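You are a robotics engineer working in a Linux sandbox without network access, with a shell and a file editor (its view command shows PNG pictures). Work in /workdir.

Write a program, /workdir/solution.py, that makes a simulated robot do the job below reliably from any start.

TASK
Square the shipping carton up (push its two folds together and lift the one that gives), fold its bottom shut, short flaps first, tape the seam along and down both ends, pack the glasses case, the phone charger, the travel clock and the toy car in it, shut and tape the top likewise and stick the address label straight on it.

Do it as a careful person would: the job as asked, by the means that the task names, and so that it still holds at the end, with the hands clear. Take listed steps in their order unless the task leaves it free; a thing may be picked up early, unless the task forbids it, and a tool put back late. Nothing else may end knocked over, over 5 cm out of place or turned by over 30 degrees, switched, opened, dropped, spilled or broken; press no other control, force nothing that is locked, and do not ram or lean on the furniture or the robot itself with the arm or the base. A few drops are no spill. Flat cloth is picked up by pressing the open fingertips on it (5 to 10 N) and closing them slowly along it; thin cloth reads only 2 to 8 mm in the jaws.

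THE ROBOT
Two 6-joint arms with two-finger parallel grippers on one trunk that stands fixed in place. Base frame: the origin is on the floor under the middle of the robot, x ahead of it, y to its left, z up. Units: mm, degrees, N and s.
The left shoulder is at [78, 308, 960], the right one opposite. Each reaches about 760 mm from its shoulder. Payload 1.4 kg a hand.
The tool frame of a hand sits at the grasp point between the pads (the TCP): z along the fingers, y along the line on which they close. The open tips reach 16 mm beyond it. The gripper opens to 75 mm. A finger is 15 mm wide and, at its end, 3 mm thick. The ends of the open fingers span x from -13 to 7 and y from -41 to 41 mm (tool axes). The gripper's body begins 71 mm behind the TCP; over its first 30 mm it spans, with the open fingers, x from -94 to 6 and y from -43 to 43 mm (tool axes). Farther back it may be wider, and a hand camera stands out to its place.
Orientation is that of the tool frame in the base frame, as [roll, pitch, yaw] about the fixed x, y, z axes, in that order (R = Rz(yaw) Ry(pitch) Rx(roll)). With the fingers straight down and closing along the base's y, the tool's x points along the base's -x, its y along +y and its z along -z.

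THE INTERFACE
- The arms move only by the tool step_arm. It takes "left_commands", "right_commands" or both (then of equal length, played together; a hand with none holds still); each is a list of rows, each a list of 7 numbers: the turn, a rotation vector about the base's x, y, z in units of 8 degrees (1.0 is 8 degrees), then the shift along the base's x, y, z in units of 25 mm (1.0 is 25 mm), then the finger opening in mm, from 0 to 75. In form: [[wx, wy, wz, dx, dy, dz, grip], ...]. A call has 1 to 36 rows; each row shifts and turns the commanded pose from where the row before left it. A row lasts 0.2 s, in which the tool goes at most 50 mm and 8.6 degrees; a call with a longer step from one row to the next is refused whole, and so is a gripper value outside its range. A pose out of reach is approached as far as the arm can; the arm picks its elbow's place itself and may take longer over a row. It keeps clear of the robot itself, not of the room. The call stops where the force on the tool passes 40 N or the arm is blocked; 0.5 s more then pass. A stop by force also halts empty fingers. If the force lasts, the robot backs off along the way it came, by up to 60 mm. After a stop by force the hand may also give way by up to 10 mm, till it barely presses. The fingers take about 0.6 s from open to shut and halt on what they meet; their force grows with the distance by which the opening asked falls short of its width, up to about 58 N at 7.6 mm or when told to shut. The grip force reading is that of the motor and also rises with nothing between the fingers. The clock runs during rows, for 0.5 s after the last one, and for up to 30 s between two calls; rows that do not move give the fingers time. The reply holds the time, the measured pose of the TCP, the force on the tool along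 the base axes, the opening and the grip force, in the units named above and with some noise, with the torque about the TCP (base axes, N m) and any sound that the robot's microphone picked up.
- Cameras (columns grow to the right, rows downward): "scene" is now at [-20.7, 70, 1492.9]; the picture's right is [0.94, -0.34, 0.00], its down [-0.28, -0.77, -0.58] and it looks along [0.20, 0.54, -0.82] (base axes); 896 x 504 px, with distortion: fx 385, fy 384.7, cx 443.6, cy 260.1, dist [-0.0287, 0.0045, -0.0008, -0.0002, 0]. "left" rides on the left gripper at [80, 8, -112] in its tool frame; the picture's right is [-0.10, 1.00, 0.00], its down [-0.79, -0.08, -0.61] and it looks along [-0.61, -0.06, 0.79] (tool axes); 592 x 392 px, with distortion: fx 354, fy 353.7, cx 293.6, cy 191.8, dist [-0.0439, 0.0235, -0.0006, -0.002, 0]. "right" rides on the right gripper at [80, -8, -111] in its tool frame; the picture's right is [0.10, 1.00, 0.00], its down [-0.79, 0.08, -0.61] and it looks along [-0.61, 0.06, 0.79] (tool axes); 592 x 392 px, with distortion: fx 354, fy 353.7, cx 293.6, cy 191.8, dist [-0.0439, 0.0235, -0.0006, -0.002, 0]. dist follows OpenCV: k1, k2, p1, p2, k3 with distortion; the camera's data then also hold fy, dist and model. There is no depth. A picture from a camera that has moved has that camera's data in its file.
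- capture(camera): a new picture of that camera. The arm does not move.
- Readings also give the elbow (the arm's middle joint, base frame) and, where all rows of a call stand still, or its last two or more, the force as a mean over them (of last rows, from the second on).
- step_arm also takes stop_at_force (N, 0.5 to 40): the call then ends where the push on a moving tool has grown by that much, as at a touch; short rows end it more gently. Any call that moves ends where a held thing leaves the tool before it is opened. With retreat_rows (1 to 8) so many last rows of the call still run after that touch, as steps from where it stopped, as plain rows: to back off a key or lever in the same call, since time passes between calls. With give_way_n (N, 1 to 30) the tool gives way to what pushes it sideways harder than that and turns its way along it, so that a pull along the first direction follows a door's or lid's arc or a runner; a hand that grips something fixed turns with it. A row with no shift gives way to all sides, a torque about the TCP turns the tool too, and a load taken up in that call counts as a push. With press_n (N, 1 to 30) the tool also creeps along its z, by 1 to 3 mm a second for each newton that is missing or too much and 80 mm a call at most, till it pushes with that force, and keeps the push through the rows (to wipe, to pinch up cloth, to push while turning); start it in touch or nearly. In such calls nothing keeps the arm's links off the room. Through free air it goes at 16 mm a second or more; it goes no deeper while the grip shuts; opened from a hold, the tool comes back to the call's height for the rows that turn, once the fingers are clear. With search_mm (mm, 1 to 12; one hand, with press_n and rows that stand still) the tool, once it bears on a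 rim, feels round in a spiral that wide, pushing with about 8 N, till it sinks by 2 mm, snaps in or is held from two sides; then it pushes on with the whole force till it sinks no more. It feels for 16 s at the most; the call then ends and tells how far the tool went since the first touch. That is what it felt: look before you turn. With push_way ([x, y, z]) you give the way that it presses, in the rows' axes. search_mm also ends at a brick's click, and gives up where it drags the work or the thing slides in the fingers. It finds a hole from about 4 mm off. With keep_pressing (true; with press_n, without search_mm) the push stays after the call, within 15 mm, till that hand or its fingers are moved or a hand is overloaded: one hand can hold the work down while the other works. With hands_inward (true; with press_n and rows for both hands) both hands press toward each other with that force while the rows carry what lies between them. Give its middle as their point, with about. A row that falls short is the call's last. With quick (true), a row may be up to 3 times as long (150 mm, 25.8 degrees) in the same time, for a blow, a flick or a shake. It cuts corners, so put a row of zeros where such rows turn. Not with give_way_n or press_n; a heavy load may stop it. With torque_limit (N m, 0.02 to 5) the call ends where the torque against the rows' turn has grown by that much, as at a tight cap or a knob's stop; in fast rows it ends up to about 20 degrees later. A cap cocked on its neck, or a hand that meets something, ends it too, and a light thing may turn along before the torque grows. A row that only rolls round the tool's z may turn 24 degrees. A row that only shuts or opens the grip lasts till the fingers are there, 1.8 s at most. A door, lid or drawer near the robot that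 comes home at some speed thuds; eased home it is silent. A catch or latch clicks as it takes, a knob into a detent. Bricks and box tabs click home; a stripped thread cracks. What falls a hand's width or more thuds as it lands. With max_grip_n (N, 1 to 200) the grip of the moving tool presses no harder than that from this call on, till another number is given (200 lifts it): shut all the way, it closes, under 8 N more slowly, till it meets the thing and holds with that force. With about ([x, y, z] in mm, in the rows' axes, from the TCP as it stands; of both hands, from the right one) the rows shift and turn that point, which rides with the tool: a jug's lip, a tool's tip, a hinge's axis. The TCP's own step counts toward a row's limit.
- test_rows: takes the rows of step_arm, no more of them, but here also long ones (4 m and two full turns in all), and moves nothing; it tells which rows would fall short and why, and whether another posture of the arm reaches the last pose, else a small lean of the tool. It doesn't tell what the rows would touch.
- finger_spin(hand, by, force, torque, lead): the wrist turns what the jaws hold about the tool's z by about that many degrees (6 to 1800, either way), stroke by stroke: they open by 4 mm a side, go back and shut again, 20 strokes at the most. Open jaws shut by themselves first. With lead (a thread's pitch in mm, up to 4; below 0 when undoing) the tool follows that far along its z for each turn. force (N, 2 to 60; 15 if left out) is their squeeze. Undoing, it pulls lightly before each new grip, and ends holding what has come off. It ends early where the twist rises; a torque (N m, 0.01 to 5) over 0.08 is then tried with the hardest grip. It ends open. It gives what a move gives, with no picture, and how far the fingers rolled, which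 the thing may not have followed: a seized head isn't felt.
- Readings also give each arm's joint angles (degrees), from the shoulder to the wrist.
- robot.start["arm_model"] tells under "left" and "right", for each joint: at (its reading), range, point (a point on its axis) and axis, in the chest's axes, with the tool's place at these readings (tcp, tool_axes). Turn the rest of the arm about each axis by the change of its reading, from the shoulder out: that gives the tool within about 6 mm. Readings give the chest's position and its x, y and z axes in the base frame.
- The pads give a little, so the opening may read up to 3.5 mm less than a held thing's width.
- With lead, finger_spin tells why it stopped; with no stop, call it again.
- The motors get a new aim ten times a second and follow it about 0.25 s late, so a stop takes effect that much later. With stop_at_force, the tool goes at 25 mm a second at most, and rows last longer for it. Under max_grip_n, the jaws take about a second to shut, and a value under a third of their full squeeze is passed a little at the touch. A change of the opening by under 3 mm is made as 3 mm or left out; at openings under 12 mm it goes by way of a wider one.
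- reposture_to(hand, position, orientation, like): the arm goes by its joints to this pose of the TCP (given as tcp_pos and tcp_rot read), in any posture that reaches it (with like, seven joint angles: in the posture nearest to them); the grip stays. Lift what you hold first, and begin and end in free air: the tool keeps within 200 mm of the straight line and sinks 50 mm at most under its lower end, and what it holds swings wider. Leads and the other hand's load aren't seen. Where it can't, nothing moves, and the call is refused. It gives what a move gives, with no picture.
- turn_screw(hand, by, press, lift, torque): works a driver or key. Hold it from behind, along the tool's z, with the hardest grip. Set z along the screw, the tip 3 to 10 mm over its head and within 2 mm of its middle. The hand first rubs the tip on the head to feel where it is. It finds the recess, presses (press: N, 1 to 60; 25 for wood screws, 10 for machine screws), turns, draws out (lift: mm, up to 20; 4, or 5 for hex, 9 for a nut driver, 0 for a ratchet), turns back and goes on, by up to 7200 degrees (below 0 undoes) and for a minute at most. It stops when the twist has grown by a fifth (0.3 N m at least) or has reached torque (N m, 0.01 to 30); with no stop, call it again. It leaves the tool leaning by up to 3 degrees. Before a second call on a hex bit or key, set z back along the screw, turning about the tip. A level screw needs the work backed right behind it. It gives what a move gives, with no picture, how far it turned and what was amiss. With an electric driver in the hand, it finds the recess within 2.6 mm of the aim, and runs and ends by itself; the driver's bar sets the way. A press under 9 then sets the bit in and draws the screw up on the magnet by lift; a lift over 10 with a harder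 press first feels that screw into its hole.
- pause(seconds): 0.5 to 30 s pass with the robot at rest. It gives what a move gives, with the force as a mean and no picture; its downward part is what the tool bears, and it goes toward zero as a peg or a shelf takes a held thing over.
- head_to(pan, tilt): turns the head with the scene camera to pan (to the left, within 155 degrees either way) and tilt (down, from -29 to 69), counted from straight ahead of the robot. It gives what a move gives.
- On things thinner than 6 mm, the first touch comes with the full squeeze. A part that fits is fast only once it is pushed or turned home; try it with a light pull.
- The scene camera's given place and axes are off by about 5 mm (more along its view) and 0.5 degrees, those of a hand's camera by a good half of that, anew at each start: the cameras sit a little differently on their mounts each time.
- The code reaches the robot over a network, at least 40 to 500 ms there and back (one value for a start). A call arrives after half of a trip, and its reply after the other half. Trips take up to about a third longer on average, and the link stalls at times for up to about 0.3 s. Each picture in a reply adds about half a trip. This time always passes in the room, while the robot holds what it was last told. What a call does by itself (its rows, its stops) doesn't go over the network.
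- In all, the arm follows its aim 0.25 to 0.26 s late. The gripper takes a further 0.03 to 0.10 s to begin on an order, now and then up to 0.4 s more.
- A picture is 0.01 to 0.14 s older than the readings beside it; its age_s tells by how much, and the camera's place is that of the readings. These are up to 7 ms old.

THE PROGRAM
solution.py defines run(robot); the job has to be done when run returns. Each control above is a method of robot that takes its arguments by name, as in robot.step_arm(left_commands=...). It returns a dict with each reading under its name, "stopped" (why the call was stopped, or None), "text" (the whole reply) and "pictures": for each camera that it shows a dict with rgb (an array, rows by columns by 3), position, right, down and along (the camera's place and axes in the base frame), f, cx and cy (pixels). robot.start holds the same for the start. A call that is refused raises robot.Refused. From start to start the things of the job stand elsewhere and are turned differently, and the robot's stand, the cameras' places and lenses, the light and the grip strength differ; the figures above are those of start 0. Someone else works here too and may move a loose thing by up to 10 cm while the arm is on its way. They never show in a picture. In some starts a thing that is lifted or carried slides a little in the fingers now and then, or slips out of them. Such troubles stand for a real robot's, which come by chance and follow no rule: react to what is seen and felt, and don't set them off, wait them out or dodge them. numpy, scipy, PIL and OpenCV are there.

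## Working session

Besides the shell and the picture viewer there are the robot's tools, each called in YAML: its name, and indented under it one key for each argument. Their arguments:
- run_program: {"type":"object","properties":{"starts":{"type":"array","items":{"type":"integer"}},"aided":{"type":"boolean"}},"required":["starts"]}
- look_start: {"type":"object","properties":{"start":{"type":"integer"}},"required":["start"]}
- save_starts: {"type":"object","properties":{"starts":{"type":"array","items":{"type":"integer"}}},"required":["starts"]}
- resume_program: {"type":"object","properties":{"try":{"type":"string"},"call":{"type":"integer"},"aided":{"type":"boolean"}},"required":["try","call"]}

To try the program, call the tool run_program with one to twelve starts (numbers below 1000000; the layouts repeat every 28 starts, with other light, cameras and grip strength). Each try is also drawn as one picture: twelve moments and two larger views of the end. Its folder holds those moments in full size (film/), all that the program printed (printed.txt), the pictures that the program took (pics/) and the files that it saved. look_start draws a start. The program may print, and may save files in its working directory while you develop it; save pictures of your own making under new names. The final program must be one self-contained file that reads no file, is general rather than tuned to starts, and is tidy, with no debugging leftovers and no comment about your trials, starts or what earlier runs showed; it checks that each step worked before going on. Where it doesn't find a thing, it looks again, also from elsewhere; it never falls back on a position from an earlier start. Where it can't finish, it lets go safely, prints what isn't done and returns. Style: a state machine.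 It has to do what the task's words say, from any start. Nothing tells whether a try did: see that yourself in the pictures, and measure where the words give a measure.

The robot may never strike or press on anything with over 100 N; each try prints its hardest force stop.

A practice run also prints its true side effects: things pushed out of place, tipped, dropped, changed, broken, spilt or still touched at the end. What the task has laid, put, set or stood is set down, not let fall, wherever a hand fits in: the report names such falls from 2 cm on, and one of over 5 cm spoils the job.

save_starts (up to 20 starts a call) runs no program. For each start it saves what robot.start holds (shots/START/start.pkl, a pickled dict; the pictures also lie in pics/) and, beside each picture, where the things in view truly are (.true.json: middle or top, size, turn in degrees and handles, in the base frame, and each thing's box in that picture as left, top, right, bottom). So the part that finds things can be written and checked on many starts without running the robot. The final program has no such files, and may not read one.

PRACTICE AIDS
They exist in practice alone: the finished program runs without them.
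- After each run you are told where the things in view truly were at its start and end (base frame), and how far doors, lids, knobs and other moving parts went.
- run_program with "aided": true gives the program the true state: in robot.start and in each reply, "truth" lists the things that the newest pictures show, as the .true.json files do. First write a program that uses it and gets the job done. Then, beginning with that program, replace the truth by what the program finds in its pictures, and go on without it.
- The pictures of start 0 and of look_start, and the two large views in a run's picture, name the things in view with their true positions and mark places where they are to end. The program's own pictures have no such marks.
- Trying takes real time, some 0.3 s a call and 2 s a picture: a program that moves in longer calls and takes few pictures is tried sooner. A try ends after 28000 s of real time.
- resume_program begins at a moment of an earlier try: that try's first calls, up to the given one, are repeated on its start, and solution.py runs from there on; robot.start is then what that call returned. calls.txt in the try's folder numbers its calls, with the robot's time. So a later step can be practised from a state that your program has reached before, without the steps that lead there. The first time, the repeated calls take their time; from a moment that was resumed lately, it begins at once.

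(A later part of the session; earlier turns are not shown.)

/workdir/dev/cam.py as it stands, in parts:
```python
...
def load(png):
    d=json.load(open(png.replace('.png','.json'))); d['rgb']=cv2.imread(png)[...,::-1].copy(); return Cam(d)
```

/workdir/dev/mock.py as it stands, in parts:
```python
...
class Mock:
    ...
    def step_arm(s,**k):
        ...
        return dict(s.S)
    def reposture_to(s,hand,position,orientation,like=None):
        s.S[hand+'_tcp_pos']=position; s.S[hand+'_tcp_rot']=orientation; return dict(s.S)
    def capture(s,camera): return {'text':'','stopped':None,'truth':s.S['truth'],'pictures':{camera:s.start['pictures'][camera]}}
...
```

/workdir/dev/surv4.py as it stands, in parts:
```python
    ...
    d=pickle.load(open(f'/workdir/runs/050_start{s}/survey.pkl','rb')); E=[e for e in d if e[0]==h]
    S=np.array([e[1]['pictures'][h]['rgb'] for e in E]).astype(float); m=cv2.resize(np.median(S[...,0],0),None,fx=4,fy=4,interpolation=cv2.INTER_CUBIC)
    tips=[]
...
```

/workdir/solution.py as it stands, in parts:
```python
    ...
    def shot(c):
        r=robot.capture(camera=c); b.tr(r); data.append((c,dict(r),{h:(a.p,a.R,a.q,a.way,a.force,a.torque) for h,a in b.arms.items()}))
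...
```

View /tmp/m.png

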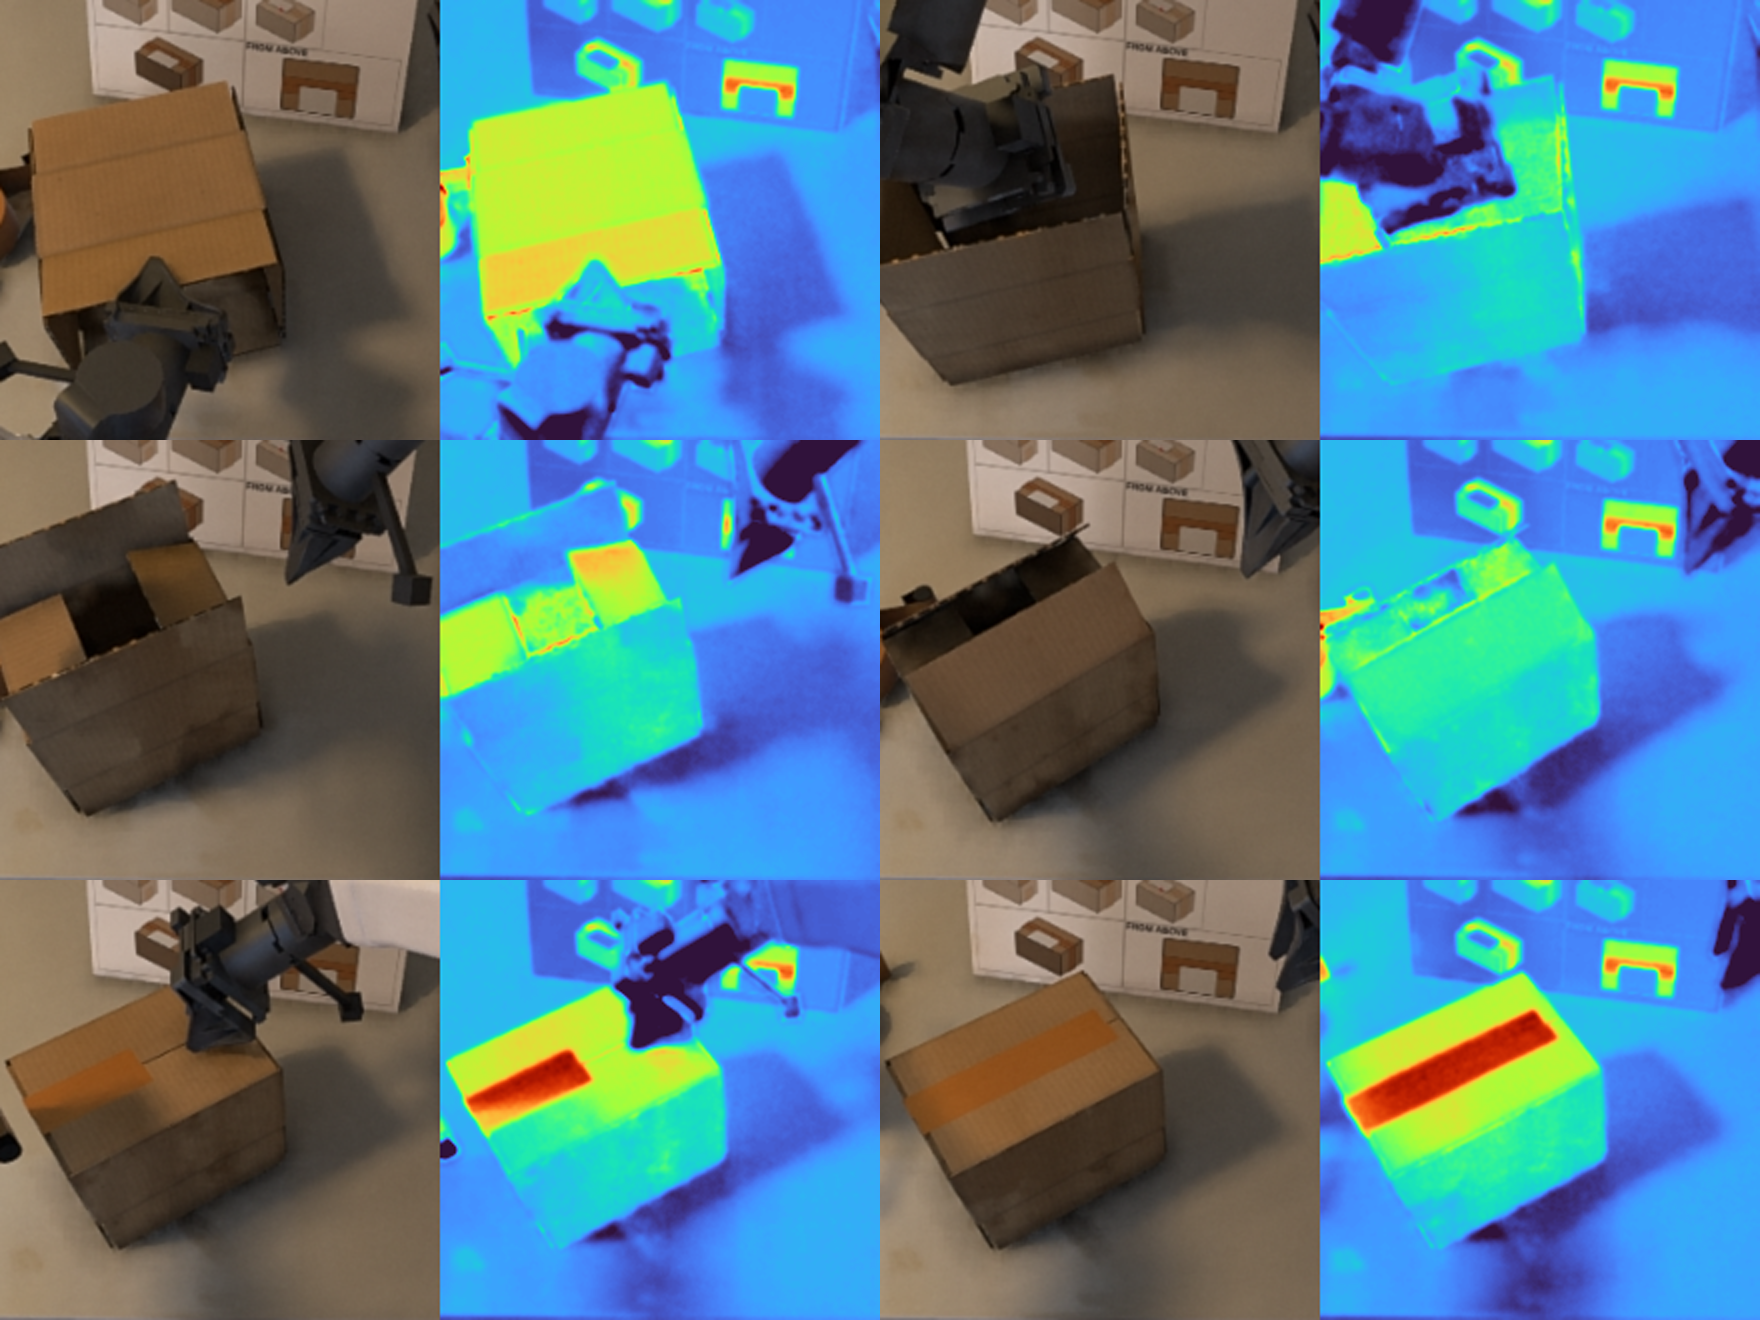

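```bash
mkdir -p /workdir/src; cd /workdir; cat > src/a_maths.py <<'EOF'
"""Erect, tape, pack, close and label a shipping carton with two soft arms.

The file has five parts: geometry, the arms, sight, the things of the job, and the
state machine that does the job. Units are mm, degrees and N, in the base frame.
"""
import copy
import itertools
import math
from dataclasses import dataclass, field, replace

import cv2
import numpy as np
from scipy.spatial.transform import Rotation

HANDS = ('left', 'right')
SIDE = {'left': 1.0, 'right': -1.0}
OTHER = {'left': 'right', 'right': 'left'}
X, Y, Z = np.eye(3)
NONE = np.zeros(3)
TABLE_TOP = 740.0


class Setback(Exception):
    """A step did not work out; it may be tried again."""


# ---------------------------------------------------------------- geometry

def vec(*values):
    return np.array(values, float)


def norm(v):
    return np.linalg.norm(v, axis=-1)


def unit(v):
    return v / norm(v)[..., None]


def dot(a, b):
    return (a * b).sum(axis=-1)


def cross(a, b):
    return a[..., [1, 2, 0]] * b[..., [2, 0, 1]] - a[..., [2, 0, 1]] * b[..., [1, 2, 0]]


def sin(angle):
    return np.sin(np.radians(angle))


def cos(angle):
    return np.cos(np.radians(angle))


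def atan2(y, x):
    return np.degrees(np.arctan2(y, x))


def wrap(angle, period=360.0):
    return (angle + period / 2) % period - period / 2


def heading(angle):
    return vec(cos(angle), sin(angle), 0)


def bearing(v):
    return atan2(v[1], v[0])


def from_rotvec(w):
    return cv2.Rodrigues(np.radians(w))[0]


def rotvec(R):
    return np.degrees(Rotation.from_matrix(R).as_rotvec())


def rot(axis, angle):
    return from_rotvec(unit(axis) * angle)


def axes(z, x):
    """The frame whose z is given and whose x comes nearest to the given one."""
    z = unit(z)
    x = unit(x - z * dot(x, z))
    return np.array([x, cross(z, x), z]).T


class Blocks:
    """Cuboids, each given by its middle, its axes and half of its sizes."""

    def __init__(self, *blocks):
        self.centre = np.array([block[0] for block in blocks], float).reshape(-1, 3)
        self.R = np.array([block[1] for block in blocks], float).reshape(-1, 3, 3)
        self.half = np.array([block[2] for block in blocks], float).reshape(-1, 3)

    def __iter__(self):
        return zip(self.centre, self.R, self.half)

    def __add__(self, other):
        return Blocks(*self, *other)

    def placed(self, origin, R):
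        blocks = copy.copy(self)
        blocks.centre, blocks.R = origin + self.centre @ R.T, R @ self.R
        return blocks

    def local(self, points):
        flat = points @ self.R.transpose(1, 0, 2).reshape(3, -1)
        return flat.reshape(points.shape[:-1] + (-1, 3)) - np.einsum('bi,bij->bj', self.centre, self.R)

    def world(self, index, points):
        return self.centre[index] + np.einsum('nij,nj->ni', self.R[index], points)

    def gaps(self, balls):
        """How far each ball (x, y, z, radius) is from the nearest block."""
        beyond = np.maximum(abs(self.local(balls[..., :3])) - self.half, 0)
        return np.sqrt(np.einsum('...i,...i', beyond, beyond).min(axis=-1, initial=1e6)) - balls[..., 3]

    def depths(self, origin, rays):
        """How far each ray goes till it meets a block."""
        start = self.local(origin)
        speed = self.local(origin + rays) - start + 1e-9
        near = ((-np.sign(speed) * self.half - start) / speed).max(axis=-1)
        far = ((np.sign(speed) * self.half - start) / speed).min(axis=-1)
        return np.where((near < far) & (near > 0), near, 1e5).min(axis=-1, initial=1e5)

    def edge_points(self, spacing):
        """Points along all edges: the block of each, and its place and direction in that block's axes."""
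        index, points, along = [], [], []
        for b, half in enumerate(self.half):
            for axis, signs in itertools.product(range(3), itertools.product((-1, 1), repeat=2)):
                count = round(2 * half[axis] / spacing)
                for k in range(count):
                    points.append(half * (signs[:axis] + ((2 * k + 1) / count - 1,) + signs[axis:]))
                index += [b] * count
                along += [axis] * count
        return np.array(index), np.array(points), np.eye(3)[along]

    def balls(self, spacing=30.0):
        """Tiny balls along the edges, to test these blocks against others."""
        points = self.world(*self.edge_points(spacing)[:2])
        return np.c_[points, np.zeros(len(points))]


def upright(centre, size, yaw=0.0):
    return centre, rot(Z, yaw), vec(*size) / 2


def carried(balls, p, R):
    """Balls given in a tool's axes, with the tool at one pose or many."""
    centres = p[..., None, :] + balls[:, :3] @ np.swapaxes(R, -1, -2)
    return np.concatenate([centres, np.broadcast_to(balls[:, 3:], centres.shape[:-1] + (1,))], axis=-1)


def gaps_between(a, b):
    """For each ball of a, its distance from the nearest of b."""
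    p, q = a[..., :3], b[..., :3]
    square = dot(p, p)[..., :, None] + dot(q, q)[..., None, :] - 2 * p @ np.swapaxes(q, -1, -2)
    return (np.sqrt(abs(square)) - b[..., None, :, 3]).min(axis=-1) - a[..., 3]
EOF
cat > src/b_arms.py <<'EOF'
# ---------------------------------------------------------------- the arms

UPPER, FORE, FORE_SKEW, WRIST, HAND, CRANK, HUB = 264.0, 252.2, 13.76, 73.9, 166.5, 44.0, 20.0
Q_LOW = vec(-148, -88, 19, -88, 2, -118)
Q_HIGH = vec(173, 118, 175, 88, 178, 118)
STIFFNESS = vec(80, 80, 80, 10, 10, 10)          # N m per radian
SLACK = vec(0.2, 0.7, 0.45, 0.3, 0.4, 0.33)      # friction holds each joint back by so much
LASH = vec(0.17, 0.05, 0, 0.03, 0.05, 0)         # each link trails its motor by so much
TIP = vec(0, 0, 16)
PARKED = vec(-5, -30, 112, 80, 90, 0)
PARKED_INWARD = vec(60, -30, 112, 80, 90, 0)

FINGER_BALLS = np.array([(2, 2, 11, 5), (-1, 3, 2, 7), (-4, 5, -10, 10), (-7, 7, -28, 13), (-28, 7, -30, 13),
                         (-10, 10, -54, 16), (-45, 10, -48, 16), (-80, 10, -58, 17)], float)
HAND_BALLS = np.array([(x, y, -88, 19) for x in (-12, -44, -76) for y in (-26, 0, 26)]
                      + [(-44, 0, -125, 32), (-44, 0, -170, 36), (80, 0, -112, 20), (45, 0, -118, 11),
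                         (18, 0, -122, 11)], float)
TRUNK = Blocks(upright((35, 0, 875), (250, 820, 40)), upright((-10, 0, 1200), (90, 90, 640)))


class Chain:
    """An arm's kinematics, with the faults of its joints' zeros and of its footing."""

    def __init__(self, hand, faults=(0,) * 11):
        faults = np.array(faults, float)
        self.side = SIDE[hand]
        self.zero = faults[:6]
        self.foot = vec(60, 300 * self.side, 960) + faults[6:9]
        self.tilt = from_rotvec(vec(*faults[9:], 0))

    def joints(self, p, R):
        """The joint angles for tool poses; out of reach, the elbow's angle runs on below its range."""
        z, x = R[..., 2] @ self.tilt, R[..., 0] @ self.tilt
        c = (p - self.foot) @ self.tilt - HAND * z - CRANK * x
        radial = unit(c * (1, 1, 0))
        aside = np.degrees(np.arcsin(np.clip(dot(z, cross(Z, radial)), -1, 1)))
        pitch = atan2(dot(z, radial), z[..., 2]) % 360
        under = cos(pitch)[..., None] * radial - sin(pitch)[..., None] * Z
        roll = atan2(dot(cross(under, x), z), dot(under, x))
        out, up = dot(c, radial) - HUB - WRIST * sin(pitch), c[..., 2] - WRIST * cos(pitch)
        span = np.hypot(out, up)
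        bend = np.degrees(np.arccos(np.clip((span ** 2 - UPPER ** 2 - FORE ** 2) / (2 * UPPER * FORE), -1, 1)))
        shoulder = atan2(out, up) - atan2(FORE * sin(bend), UPPER + FORE * cos(bend))
        elbow = bend + FORE_SKEW
        return np.stack([-self.side * atan2(c[..., 1], c[..., 0]), shoulder,
                         elbow - np.maximum(0, span - UPPER - FORE), pitch - shoulder - elbow,
                         90 + self.side * aside, -self.side * roll], axis=-1)

    def links(self, q):
        """Shoulder, elbow, wrist and the wrist's centre, the way its motor stands out, and the tool's pose."""
        swing, shoulder, elbow, wrist, aside, roll = np.moveaxis(q + self.zero, -1, 0)[..., None]
        ahead, left, up = self.tilt.T
        radial = cos(swing) * ahead - self.side * sin(swing) * left
        across = cross(up, radial)
        pitch, aside, roll = shoulder + elbow + wrist, self.side * (aside - 90), -self.side * roll
        points = [self.foot + HUB * radial]
        for length, angle in ((UPPER, shoulder), (FORE, shoulder + elbow - FORE_SKEW), (WRIST, pitch)):
            points.append(points[-1] + length * (sin(angle) * radial + cos(angle) * up))
        under = cos(pitch) * radial - sin(pitch) * up
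        z = cos(aside) * (sin(pitch) * radial + cos(pitch) * up) + sin(aside) * across
        x = cos(roll) * under + sin(roll) * cross(z, under)
        return (*points, -under, points[-1] + HAND * z + CRANK * x, np.stack([x, cross(z, x), z], axis=-1))

    def pose(self, q):
        return self.links(q)[-2:]

    def jacobian(self, q):
        """Shift (mm) and turn (rad) of the tool for a radian of each joint."""
        p, R = self.pose(q + np.vstack([np.zeros(6), np.degrees(np.eye(6) * 1e-4)]))
        turn = R[1:] @ R[0].T
        return np.c_[p[1:] - p[0], turn[:, 2, 1], turn[:, 0, 2], turn[:, 1, 0]].T / 1e-4

    def balls(self, q, grip):
        """The arm as balls (x, y, z, radius), from the fingertips back."""
        shoulder, elbow, wrist, centre, out, p, R = self.links(q)
        finger = FINGER_BALLS + vec(0, grip / 2, 0, 0)
        fingers = np.stack([finger, finger * (1, -1, 1, 1)], axis=1).reshape(-1, 4)
        rest = [(centre + 65 * out, 36), (wrist + 45 * out + 0.27 * (centre - wrist), 30)]
        rest += [(wrist + (elbow - wrist) * s, 42) for s in (0, 0.25, 0.5, 0.75, 1)]
        rest += [(elbow + (shoulder - elbow) * s, 42) for s in (0.25, 0.5)]
        rest = np.stack([np.insert(point, 3, radius, axis=-1) for point, radius in rest], axis=-2)
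        return np.concatenate([carried(np.vstack([fingers, HAND_BALLS]), p, R), rest], axis=-2)


@dataclass
class Aim:
    """Where a point of the tool is to be, and with what force it is to push there."""
    point: np.ndarray
    R: np.ndarray
    at: np.ndarray = field(default_factory=NONE.copy)
    push: np.ndarray = field(default_factory=NONE.copy)
    grip: float = None

    @property
    def tcp(self):
        return self.point - self.R @ self.at

    @property
    def wrench(self):
        return np.r_[self.push, cross(self.R @ self.at, self.push)]

    def by(self, shift=NONE, **changes):
        return replace(self, point=self.point + shift, **changes)


@dataclass
class Load:
    """What a hand carries, in the tool's axes."""
    weight: float = 0.0
    centre: np.ndarray = field(default_factory=NONE.copy)
    balls: np.ndarray = field(default_factory=lambda: np.zeros((0, 4)))


class Arm:
    """One arm's state, and the rows that bring its soft joints to an aim."""

    def __init__(self, hand, reply):
        self.hand = hand
        self.nominal = self.chain = Chain(hand)
        self.lag = np.zeros(6)
        self.load = Load()
        self.read(reply)
        self.grip = min(75, round(self.width))
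        self.forget()

    def read(self, reply):
        R = Rotation.from_euler('xyz', reply[self.hand + '_tcp_rot'], degrees=True).as_matrix()
        self.reading = (vec(*reply[self.hand + '_tcp_pos']), R)
        self.q = self.nominal.joints(*self.reading) - self.lag
        self.force = vec(*reply[self.hand + '_force'])
        self.width = reply[self.hand + '_width']

    def here(self, at=NONE):
        p, R = self.chain.pose(self.q)
        return Aim(p + R @ at, R, at)

    def joints(self, aim):
        return self.chain.joints(aim.tcp, aim.R)

    def posture(self, q):
        return Aim(*self.chain.pose(q))

    def balls(self, q, grip=None):
        balls = self.chain.balls(q, self.width if grip is None else grip)
        if len(self.load.balls):
            balls = np.concatenate([balls, carried(self.load.balls, *self.chain.pose(q))], axis=-2)
        return balls

    def forget(self):
        """After a stop the robot commands the pose that the tool has got to."""
        self.aim = self.here()
        self.way = np.zeros(6)
        self.bias = np.zeros(6)
        self.command = self.nominal.pose(self.q + self.lag + self.give(self.q, self.aim.R, np.zeros(6)))

    def give(self, q, R, wrench):
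        """How far the joints yield to the load in the hand and to a push."""
        lift = Z * self.load.weight
        wrench = wrench + np.r_[lift, cross(R @ self.load.centre, lift)]
        if not wrench.any():
            return np.zeros(6)
        return np.degrees(self.chain.jacobian(q).T @ wrench / 1000 / STIFFNESS)

    def rows_needed(self, aim, step, turn):
        return max(norm(aim.tcp - self.aim.tcp) / step, norm(rotvec(aim.R @ self.aim.R.T)) / turn,
                   norm(aim.push - self.aim.push) / 2.5, 1)

    def rows_to(self, aim, count):
        old, old_grip, rows = self.aim, self.grip, []
        begin, swing = old.tcp + old.R @ aim.at, rotvec(aim.R @ old.R.T)
        last = self.joints(old)
        for s in np.arange(1, count + 1) / count:
            R = from_rotvec(swing * s) @ old.R
            q = self.chain.joints(begin + (aim.point - begin) * s - R @ aim.at, R)
            self.way = np.clip(self.way + (q - last) / 0.15, -1, 1)
            self.lag = np.clip(self.lag + q - last, -LASH, LASH)
            if aim.grip is not None:
                self.grip = old_grip + (aim.grip - old_grip) * s
            wrench = old.wrench + (aim.wrench - old.wrench) * s
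            wanted = q + self.lag + self.bias + SLACK * self.way + self.give(q, R, wrench)
            rows.append(self.row_to(*self.nominal.pose(np.clip(wanted, Q_LOW, Q_HIGH))))
            last = q
        self.aim = replace(aim, grip=None)
        return rows

    def row_to(self, p, R):
        shift, swing = p - self.command[0], rotvec(R @ self.command[1].T)
        share = min(1.0, 49 / max(norm(shift), 1e-9), 8.5 / max(norm(swing), 1e-9))
        self.command = (self.command[0] + shift * share, from_rotvec(swing * share) @ self.command[1])
        return [float(value) for value in (*swing * share / 8, *shift * share / 25, np.clip(self.grip, 0, 75))]

    def correct(self):
        """Shift the command by what the joints have missed, and by their slack where they must turn back."""
        miss = self.joints(self.aim) - self.q
        way = np.sign(miss) * (abs(miss) > 0.06)
        self.bias = np.clip(self.bias + miss * abs(way), -2.0, 2.0)
        self.way = np.where(way * self.way < 0, 0.5 * way, self.way)

    def miss(self):
        return self.here(self.aim.at).point - self.aim.point

    def is_there(self, tolerance):
        return max(norm(self.miss()), norm(rotvec(self.aim.R @ self.here().R.T))) < tolerance


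def joint_room(q):
    """By how much the joint nearest to its end stays clear of it."""
    return np.minimum(q - Q_LOW, Q_HIGH - q).min(axis=-1)


def joint_line(a, b, step):
    return np.linspace(a, b, max(2, math.ceil(abs(b - a).max() / step) + 1))


def find_route(start, goal, is_free):
    """Postures between which straight moves of the joints are free; two trees grow till they meet."""
    if is_free(start, goal):
        return [start, goal]
    rng = np.random.default_rng(0)
    trees = [[[start]], [[goal]]]
    for k in range(500):
        grown, other = trees[k % 2], trees[1 - k % 2]
        target = rng.dirichlet((0.6, 0.6, 0.6)) @ [start, goal, PARKED] + rng.normal(0, 5 + k / 15, 6)
        target = np.clip(target, Q_LOW + 3, Q_HIGH - 3)
        branch = min(grown, key=lambda path: norm(path[-1] - target))
        target = branch[-1] + (target - branch[-1]) * min(1, rng.uniform(8, 50) / norm(target - branch[-1]))
        if not is_free(branch[-1], target):
            continue
        grown.append(branch + [target])
        partner = min(other, key=lambda path: norm(path[-1] - target))
        if is_free(target, partner[-1]):
            path = (grown[-1] + partner[::-1])[::1 if k % 2 == 0 else -1]
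            route, reached = [start], 0
            while reached < len(path) - 1:
                reached = next((j for j in range(len(path) - 1, reached + 1, -1)
                                if is_free(path[reached], path[j])), reached + 1)
                route.append(path[reached])
            return route
    raise Setback('the arm has no free way')


class Body:
    """Both arms."""

    def __init__(self, robot):
        self.robot = robot
        self.arms = {hand: Arm(hand, robot.start) for hand in HANDS}
        self.left, self.right = self.arms.values()
        self.heard = ''

    def take(self, reply):
        for arm in self.arms.values():
            arm.read(reply)
        self.heard += ' '.join(line for line in reply['text'].split('\n') if 'heard' in line)
        return reply

    def move(self, left=None, right=None, step=30.0, turn=6.0, rest=0, **options):
        """Lead the hands through their aims, in time with each other; tell why the robot stopped, if it did."""
        paths = {self.arms[hand]: [path] if isinstance(path, Aim) else list(path)
                 for hand, path in zip(HANDS, (left, right)) if path}
        rows = {arm: [] for arm in paths}
        for k in range(max(map(len, paths.values()))):
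            aims = {arm: path[min(k, len(path) - 1)] for arm, path in paths.items()}
            count = math.ceil(max(arm.rows_needed(aim, step, turn) for arm, aim in aims.items()))
            for arm, aim in aims.items():
                rows[arm] += arm.rows_to(aim, count)
        for arm in rows:
            rows[arm] += [arm.row_to(*arm.command)] * rest
        stopped = None
        for k in range(0, len(rows[arm]), 36):
            part = {arm.hand + '_commands': rows[arm][k:k + 36] for arm in rows}
            reply = self.take(self.robot.step_arm(**part, **options))
            stopped = reply['stopped'] or ('out of reach' if 'out of reach' in reply['text'] else None)
            if stopped:
                break
        if stopped or 'stop_at_force' in options:
            for arm in self.arms.values():
                arm.forget()
        return stopped

    def go(self, **move):
        """A move that must not be stopped."""
        stopped = self.move(**move)
        if stopped:
            raise Setback(f'the arm was stopped ({stopped})')

    def settle(self, *hands, tolerance=1.2):
        """Bring hands that are in free air exactly to their aims."""
        for _ in range(4):
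            astray = [self.arms[hand] for hand in hands if not self.arms[hand].is_there(tolerance)]
            if not astray:
                return
            for arm in astray:
                arm.correct()
            self.go(**{arm.hand: arm.aim for arm in astray})

    def reach(self, tolerance=1.2, step=30.0, **paths):
        self.go(step=step, **paths)
        self.settle(*paths, tolerance=tolerance)

    def set_grip(self, force=200, **openings):
        for hand, opening in openings.items():
            self.arms[hand].grip = opening
        self.move(rest=2, max_grip_n=force, **{hand: self.arms[hand].aim for hand in openings})

    def clearance(self, obstacles, **postures):
        """For each ball of the arms at these postures, its distance from the obstacles and from the other arm."""
        balls = {hand: arm.balls(postures.get(hand, arm.q)) for hand, arm in self.arms.items()}
        return np.concatenate([np.minimum(obstacles.gaps(balls[hand]), gaps_between(balls[hand], balls[OTHER[hand]]))
                               for hand in postures], axis=-1)

    def travel(self, obstacles, **goals):
        """Take hands to their goals through free air: together if the straight way is free, else one by one."""
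        starts = {hand: self.arms[hand].joints(self.arms[hand].aim) for hand in goals}
        ends = {hand: self.arms[hand].joints(goal) for hand, goal in goals.items()}
        start, end = (np.concatenate(list(postures.values())) for postures in (starts, ends))
        at_start, at_end = self.clearance(obstacles, **starts), self.clearance(obstacles, **ends)

        def is_free(a, b):
            line = joint_line(a, b, 2.0)
            wanted = np.minimum(at_start + 0.7 * norm(line - start)[:, None], at_end + 0.7 * norm(line - end)[:, None])
            found = self.clearance(obstacles, **dict(zip(goals, np.hsplit(line, len(goals)))))
            return bool((found > np.minimum(wanted - 3, 22)).all())

        if len(goals) > 1 and not is_free(start, end):
            for hand in sorted(goals, key=lambda hand: -self.clearance(Blocks(), **{hand: ends[hand]}).min()):
                self.travel(obstacles, **{hand: goals[hand]})
            return
        route = find_route(start, end, is_free)
        line = np.vstack([joint_line(a, b, 3.5)[1:] for a, b in zip(route, route[1:])])
        self.go(step=48, turn=8, **{hand: [self.arms[hand].posture(q) for q in part[:-1]] + [goals[hand].by(grip=None)]
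                                    for hand, part in zip(goals, np.hsplit(line, len(goals)))})
EOF
cat > src/c_sight.py <<'EOF'
# ---------------------------------------------------------------- sight

class View:
    """A picture, its camera's place, and the parts of the robot that hide some of it."""

    def __init__(self, picture, screens):
        self.light = np.log(cv2.GaussianBlur(np.asarray(picture['rgb'], np.float32), (0, 0), 0.7) + 8)
        self.p = vec(*picture['position'])
        self.R = axes(vec(*picture['along']), vec(*picture['right']))
        self.K = np.array([[picture['f'], 0, picture['cx']], [0, picture.get('fy', picture['f']), picture['cy']],
                           [0, 0, 1]], float)
        self.distortion = vec(*picture.get('dist', [0] * 5))
        self.screens = screens[norm(screens[:, :3] - self.p) > 75]

    def moved(self, shift, turn):
        """The same view from a camera shifted and turned; what hides things near the camera goes along."""
        view = copy.copy(self)
        view.p, view.R = self.p + shift, turn @ self.R
        view.screens = carried(self.screens - (*self.p, 0), view.p, turn)
        return view

    def project(self, points):
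        local = (points - self.p) @ self.R
        depth = np.maximum(local[..., 2], 1)
        x, y = local[..., 0] / depth, local[..., 1] / depth
        square = np.minimum(x * x + y * y, 3)
        k1, k2, p1, p2, k3 = self.distortion
        scale = 1 + square * (k1 + square * (k2 + square * k3)) + 2 * np.clip(p1 * y + p2 * x, -0.1, 0.1)
        return np.stack([self.K[0, 0] * (x * scale + p2 * square) + self.K[0, 2],
                         self.K[1, 1] * (y * scale + p1 * square) + self.K[1, 2]], axis=-1)

    def shows(self, points, margin=0.03):
        """Which points are in the picture and not behind the robot."""
        pixels, distance = self.project(points), norm(points - self.p)
        centres = self.screens[:, :3] - self.p
        along = np.clip(unit(points - self.p) @ centres.T, 0, distance[..., None])
        aside = dot(centres, centres) - 2 * along * (unit(points - self.p) @ centres.T) + along ** 2
        hidden = (aside < (self.screens[:, 3] + margin * norm(centres)) ** 2).any(axis=-1)
        return ~hidden & (pixels > 3).all(axis=-1) & (pixels < vec(*self.light.shape[1::-1]) - 4).all(axis=-1)

    def hidden(self):
        """A mask of the pixels that the robot may hide."""
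        mask = np.zeros(self.light.shape[:2], np.uint8)
        for *centre, radius in self.screens:
            ring = axes(centre - self.p, Y)[:, :2] @ [cos(np.arange(0, 360, 30)), sin(np.arange(0, 360, 30))]
            cv2.fillPoly(mask, [self.project(centre + ring.T * (radius + 14)).astype(np.int32)], 1)
        return mask > 0


def sample(image, pixels):
    """An image's values at these pixels, with its channels last."""
    flat = pixels.reshape(-1, pixels.shape[-2], 2).astype(np.float32)
    parts = [cv2.remap(image, flat[k:k + 30000], None, cv2.INTER_LINEAR, borderMode=cv2.BORDER_REPLICATE)
             for k in range(0, len(flat), 30000)]
    return np.concatenate(parts).reshape(pixels.shape[:-1] + (-1,))


def contrast(inside, outside):
    """With one channel, how much higher the inside is; with more, how much it differs."""
    step = inside - outside
    return step[..., 0] if step.shape[-1] == 1 else norm(step)


class Outline:
    """Points on those edges of some blocks that a view shows against something farther off."""

    def __init__(self, view, blocks, spacing, covers=Blocks()):
        index, local, along = blocks.edge_points(spacing)
        points = blocks.world(index, local)
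        rays, distance = unit(points - view.p), norm(points - view.p)
        aside = unit(cross(rays, blocks.world(index, local + along) - points))
        one, other = (blocks.depths(view.p, unit(rays + sign * aside / distance[:, None])) - distance
                      for sign in (0.3, -0.3))
        keep = (np.minimum(one, other) > -4) & (np.minimum(one, other) < 12) & (np.maximum(one, other) > 25)
        keep &= covers.depths(view.p, rays) > distance - 2
        self.index, self.local, self.along = index[keep], local[keep], along[keep]
        self.outward = (aside * np.sign(one - other)[:, None])[keep]

    def points(self, blocks):
        return blocks.world(self.index, self.local)

    def normals(self, view, blocks):
        """The way out of the outline at each point, in the picture."""
        pixels = view.project(self.points(blocks))
        normals = unit(view.project(blocks.world(self.index, self.local + self.along)) - pixels)[:, ::-1] * (1, -1)
        return normals * np.sign(dot(view.project(self.points(blocks) + self.outward) - pixels, normals))[:, None]


def find_edges(cue, pixels, normals, reach):
    """How far along each normal the clearest edge of the cue lies, and how clear it is."""
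    steps = np.arange(-reach - 1.5, reach + 1.6, 0.5)
    profile = sample(cue, pixels[:, None] + normals[:, None] * steps[:, None])
    strength = contrast(profile[:, :-4], profile[:, 4:])
    steps = steps[2:-2]
    best = np.clip((strength * (1 - 0.5 * (steps / (reach + 1)) ** 2)).argmax(axis=1), 1, len(steps) - 2)
    before, peak, after = (strength[np.arange(len(best)), best + k] for k in (-1, 0, 1))
    between = np.clip(0.5 * (before - after) / np.minimum(before - 2 * peak + after, -1e-6), -1, 1)
    return steps[best] + 0.5 * between, peak


def fit_edges(model, cues, spread, reaches, spacing=6.0, covers=Blocks()):
    """The changes to a model that lay its outlines on the cues' edges, and each view's share of points that fit.

    model(changes) gives a view and some blocks for each cue; spread is how large each change may well be.
    """
    changes = np.zeros(len(spread))
    for reach in reaches:
        scene = model(changes)
        outlines = [Outline(view, blocks, spacing, covers) for view, blocks in scene]
        found = []
        for (view, blocks), outline, cue in zip(scene, outlines, cues):
            points, normals = outline.points(blocks), outline.normals(view, blocks)
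            found.append((normals, view.shows(points), *find_edges(cue, view.project(points), normals, reach)))
        normals, shown, offsets, strength = map(np.concatenate, zip(*found))
        places = [dot(normals, np.concatenate([view.project(outline.points(blocks))
                                               for (view, blocks), outline in zip(model(changes + nudge), outlines)]))
                  for nudge in np.vstack([0 * spread, np.diag(0.01 * spread)])]
        slopes = (places[1:] - places[0]).T / (0.01 * spread)
        step, noise = np.zeros(len(spread)), max(0.6, reach / 4)
        for _ in range(6):
            weights = shown * np.clip(2 * strength - 0.6, 0, 1) / (noise ** 2 + (offsets - slopes @ step) ** 2)
            step = np.linalg.solve((slopes.T * weights) @ slopes + np.diag(spread ** -2.0),
                                   (slopes.T * weights) @ offsets - changes / spread ** 2)
        changes = changes + step
    return changes, [(shown & (abs(offsets) < 1.5) & (strength > 0.4)).sum() / max(shown.sum(), 0.25 * len(shown))
                     for _, shown, offsets, strength in found]


def scan(view, cue, thing, radius, yaws, stride=5.0):
    """The place within a radius, and the yaw among those given, at which a thing's outline shows best."""
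    ticks = np.arange(-(radius // stride), radius // stride + 1) * stride
    shifts = np.stack(np.meshgrid(ticks, ticks, [0]), axis=-1).reshape(-1, 1, 3)
    open_view = 1 - view.hidden().astype(np.float32)
    best = (-np.inf, thing)
    for yaw in yaws:
        turned = thing.moved(NONE, yaw - thing.yaw)
        blocks = turned.blocks
        outline = Outline(view, blocks, max(7.0, blocks.half.max() / 8))
        points = outline.points(blocks)
        aside = outline.normals(view, blocks) * (1.2 + 0.6 * stride * view.K[0, 0] / norm(thing.centre - view.p))
        pixels = view.project(points + shifts)
        clear = np.clip(contrast(sample(cue, pixels - aside), sample(cue, pixels + aside)), -0.5, 1.3)
        seen = sample(open_view, pixels)[..., 0]
        scores = dot(np.tanh(clear), seen) / np.maximum(seen.sum(axis=1), 0.75 * len(points))
        if scores.max() > best[0]:
            best = (scores.max(), turned.moved(shifts[scores.argmax(), 0]))
    return best


def blobs(view, cue, height, size, count=4):
    """The places at some height over the table where the cue stands out most over a patch of this size."""
    grid = np.stack(np.meshgrid(np.arange(-100, 1000, 5.0), np.arange(-900, 900, 5.0), [height]), axis=-1)[:, :, 0]
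    pixels = view.project(grid)
    inside = (pixels > 0).all(axis=-1) & (pixels < view.light.shape[1::-1]).all(axis=-1)
    plan = sample(cue, pixels)[..., 0]
    plan = (cv2.GaussianBlur(plan, (0, 0), size / 20) - cv2.GaussianBlur(plan, (0, 0), size / 9)) * inside
    peaks = plan * (plan == cv2.dilate(plan, np.ones((9, 9))))
    return grid.reshape(-1, 3)[np.argsort(-peaks, axis=None)[:count]]


class Eyes:
    """The three cameras, with the faults of their mounts."""

    def __init__(self, robot, body):
        self.robot, self.body = robot, body
        self.faults = {camera: np.zeros(6) for camera in ('scene', *HANDS)}

    def raw(self, camera):
        """A view placed as the robot reads it, with the posture of the arm that carries the camera."""
        picture = self.robot.capture(camera=camera)['pictures'][camera]
        arms = self.body.arms
        screens = [arm.nominal.balls(arm.q, arm.width) if hand == camera else arm.balls(arm.q)
                   for hand, arm in arms.items()]
        view = View(picture, np.vstack(screens))
        return (view, arms[camera].reading, arms[camera].q) if camera in arms else (view,)

    @staticmethod
    def corrected(faults, chain, view, reading=None, q=None):
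        """A raw view, placed where its camera truly was."""
        shift, turn = NONE, np.eye(3)
        if reading:
            p, R = chain.pose(q)
            turn = R @ reading[1].T
            shift = p + turn @ (view.p - reading[0]) - view.p
        view = view.moved(shift, turn)
        view.p, view.R = view.p + view.R @ faults[:3], view.R @ from_rotvec(faults[3:])
        return view

    def view(self, camera='scene'):
        chain = self.body.arms[camera].chain if camera in HANDS else None
        return self.corrected(self.faults[camera], chain, *self.raw(camera))

    def calibrate(self, shots, thing):
        """Find the faults of arms and cameras from raw views of one thing; tell where it is and how each view fits."""
        arm_spread = [1, 0.4, 0.4, 1.3, 1.8, 2.2, 4, 3, 3, 0.6, 0.5, 2.5, 2.5, 3, 0.25, 0.25, 0.2]
        spread = vec(*arm_spread, *arm_spread, 5, 5, 8, 0.5, 0.5, 0.5, 15, 15, 3)

        def unpack(changes):
            chains = {hand: Chain(hand, changes[k:k + 11]) for hand, k in zip(HANDS, (0, 17))}
            faults = {'left': changes[11:17], 'right': changes[28:34], 'scene': changes[34:40]}
            return chains, faults, thing.moved(vec(*changes[40:42], 0), changes[42])

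        def model(changes):
            chains, faults, placed = unpack(changes)
            blocks = placed.blocks
            return [(self.corrected(faults[camera], chains.get(camera), *shot), blocks) for camera, shot in shots]

        cues = [brownness(shot[0]) for _, shot in shots]
        changes, shares = fit_edges(model, cues, spread, (50, 35, 20, 10, 5, 3, 3), spacing=8)
        chains, self.faults, placed = unpack(changes)
        for hand, arm in self.body.arms.items():
            q = arm.joints(arm.aim)
            arm.chain = chains[hand]
            arm.aim = arm.posture(q)
        return placed, shares


# Cues: images in which a thing stands out from its surroundings by about 1.

def brownness(view):
    return (view.light[..., 0] - view.light[..., 2]) / 0.3


def redness(view):
    return (view.light[..., 0] - view.light[..., 1]) / 0.4


def tealness(view):
    return (view.light[..., 1] - view.light[..., 0]) / 0.35


def whiteness(view):
    return view.light.min(axis=2) / 0.25


def darkness(view):
    return -view.light[..., 0] / 0.6


def colour(view):
    return view.light / 0.25
EOF
python3 - <<'EOF'
import sys,pickle,cv2,numpy as np
sys.path.insert(0,'dev'); from cam import *
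ims=[]
for s,(x,y) in ((27,(540,190)),(3,(480,160)),(8,(440,140)),(10,(510,170))):
    d=pickle.load(open(f'runs/050_start{s}/survey.pkl','rb'))
    im=d[1][1]['pictures']['scene']['rgb'][y:y+200,x:x+180,::-1]; ims.append(cv2.resize(im,None,fx=2.5,fy=2.5,interpolation=cv2.INTER_CUBIC))
cv2.imwrite('/tmp/m.png',np.hstack(ims))
EOF
```

```text
(no output)
```

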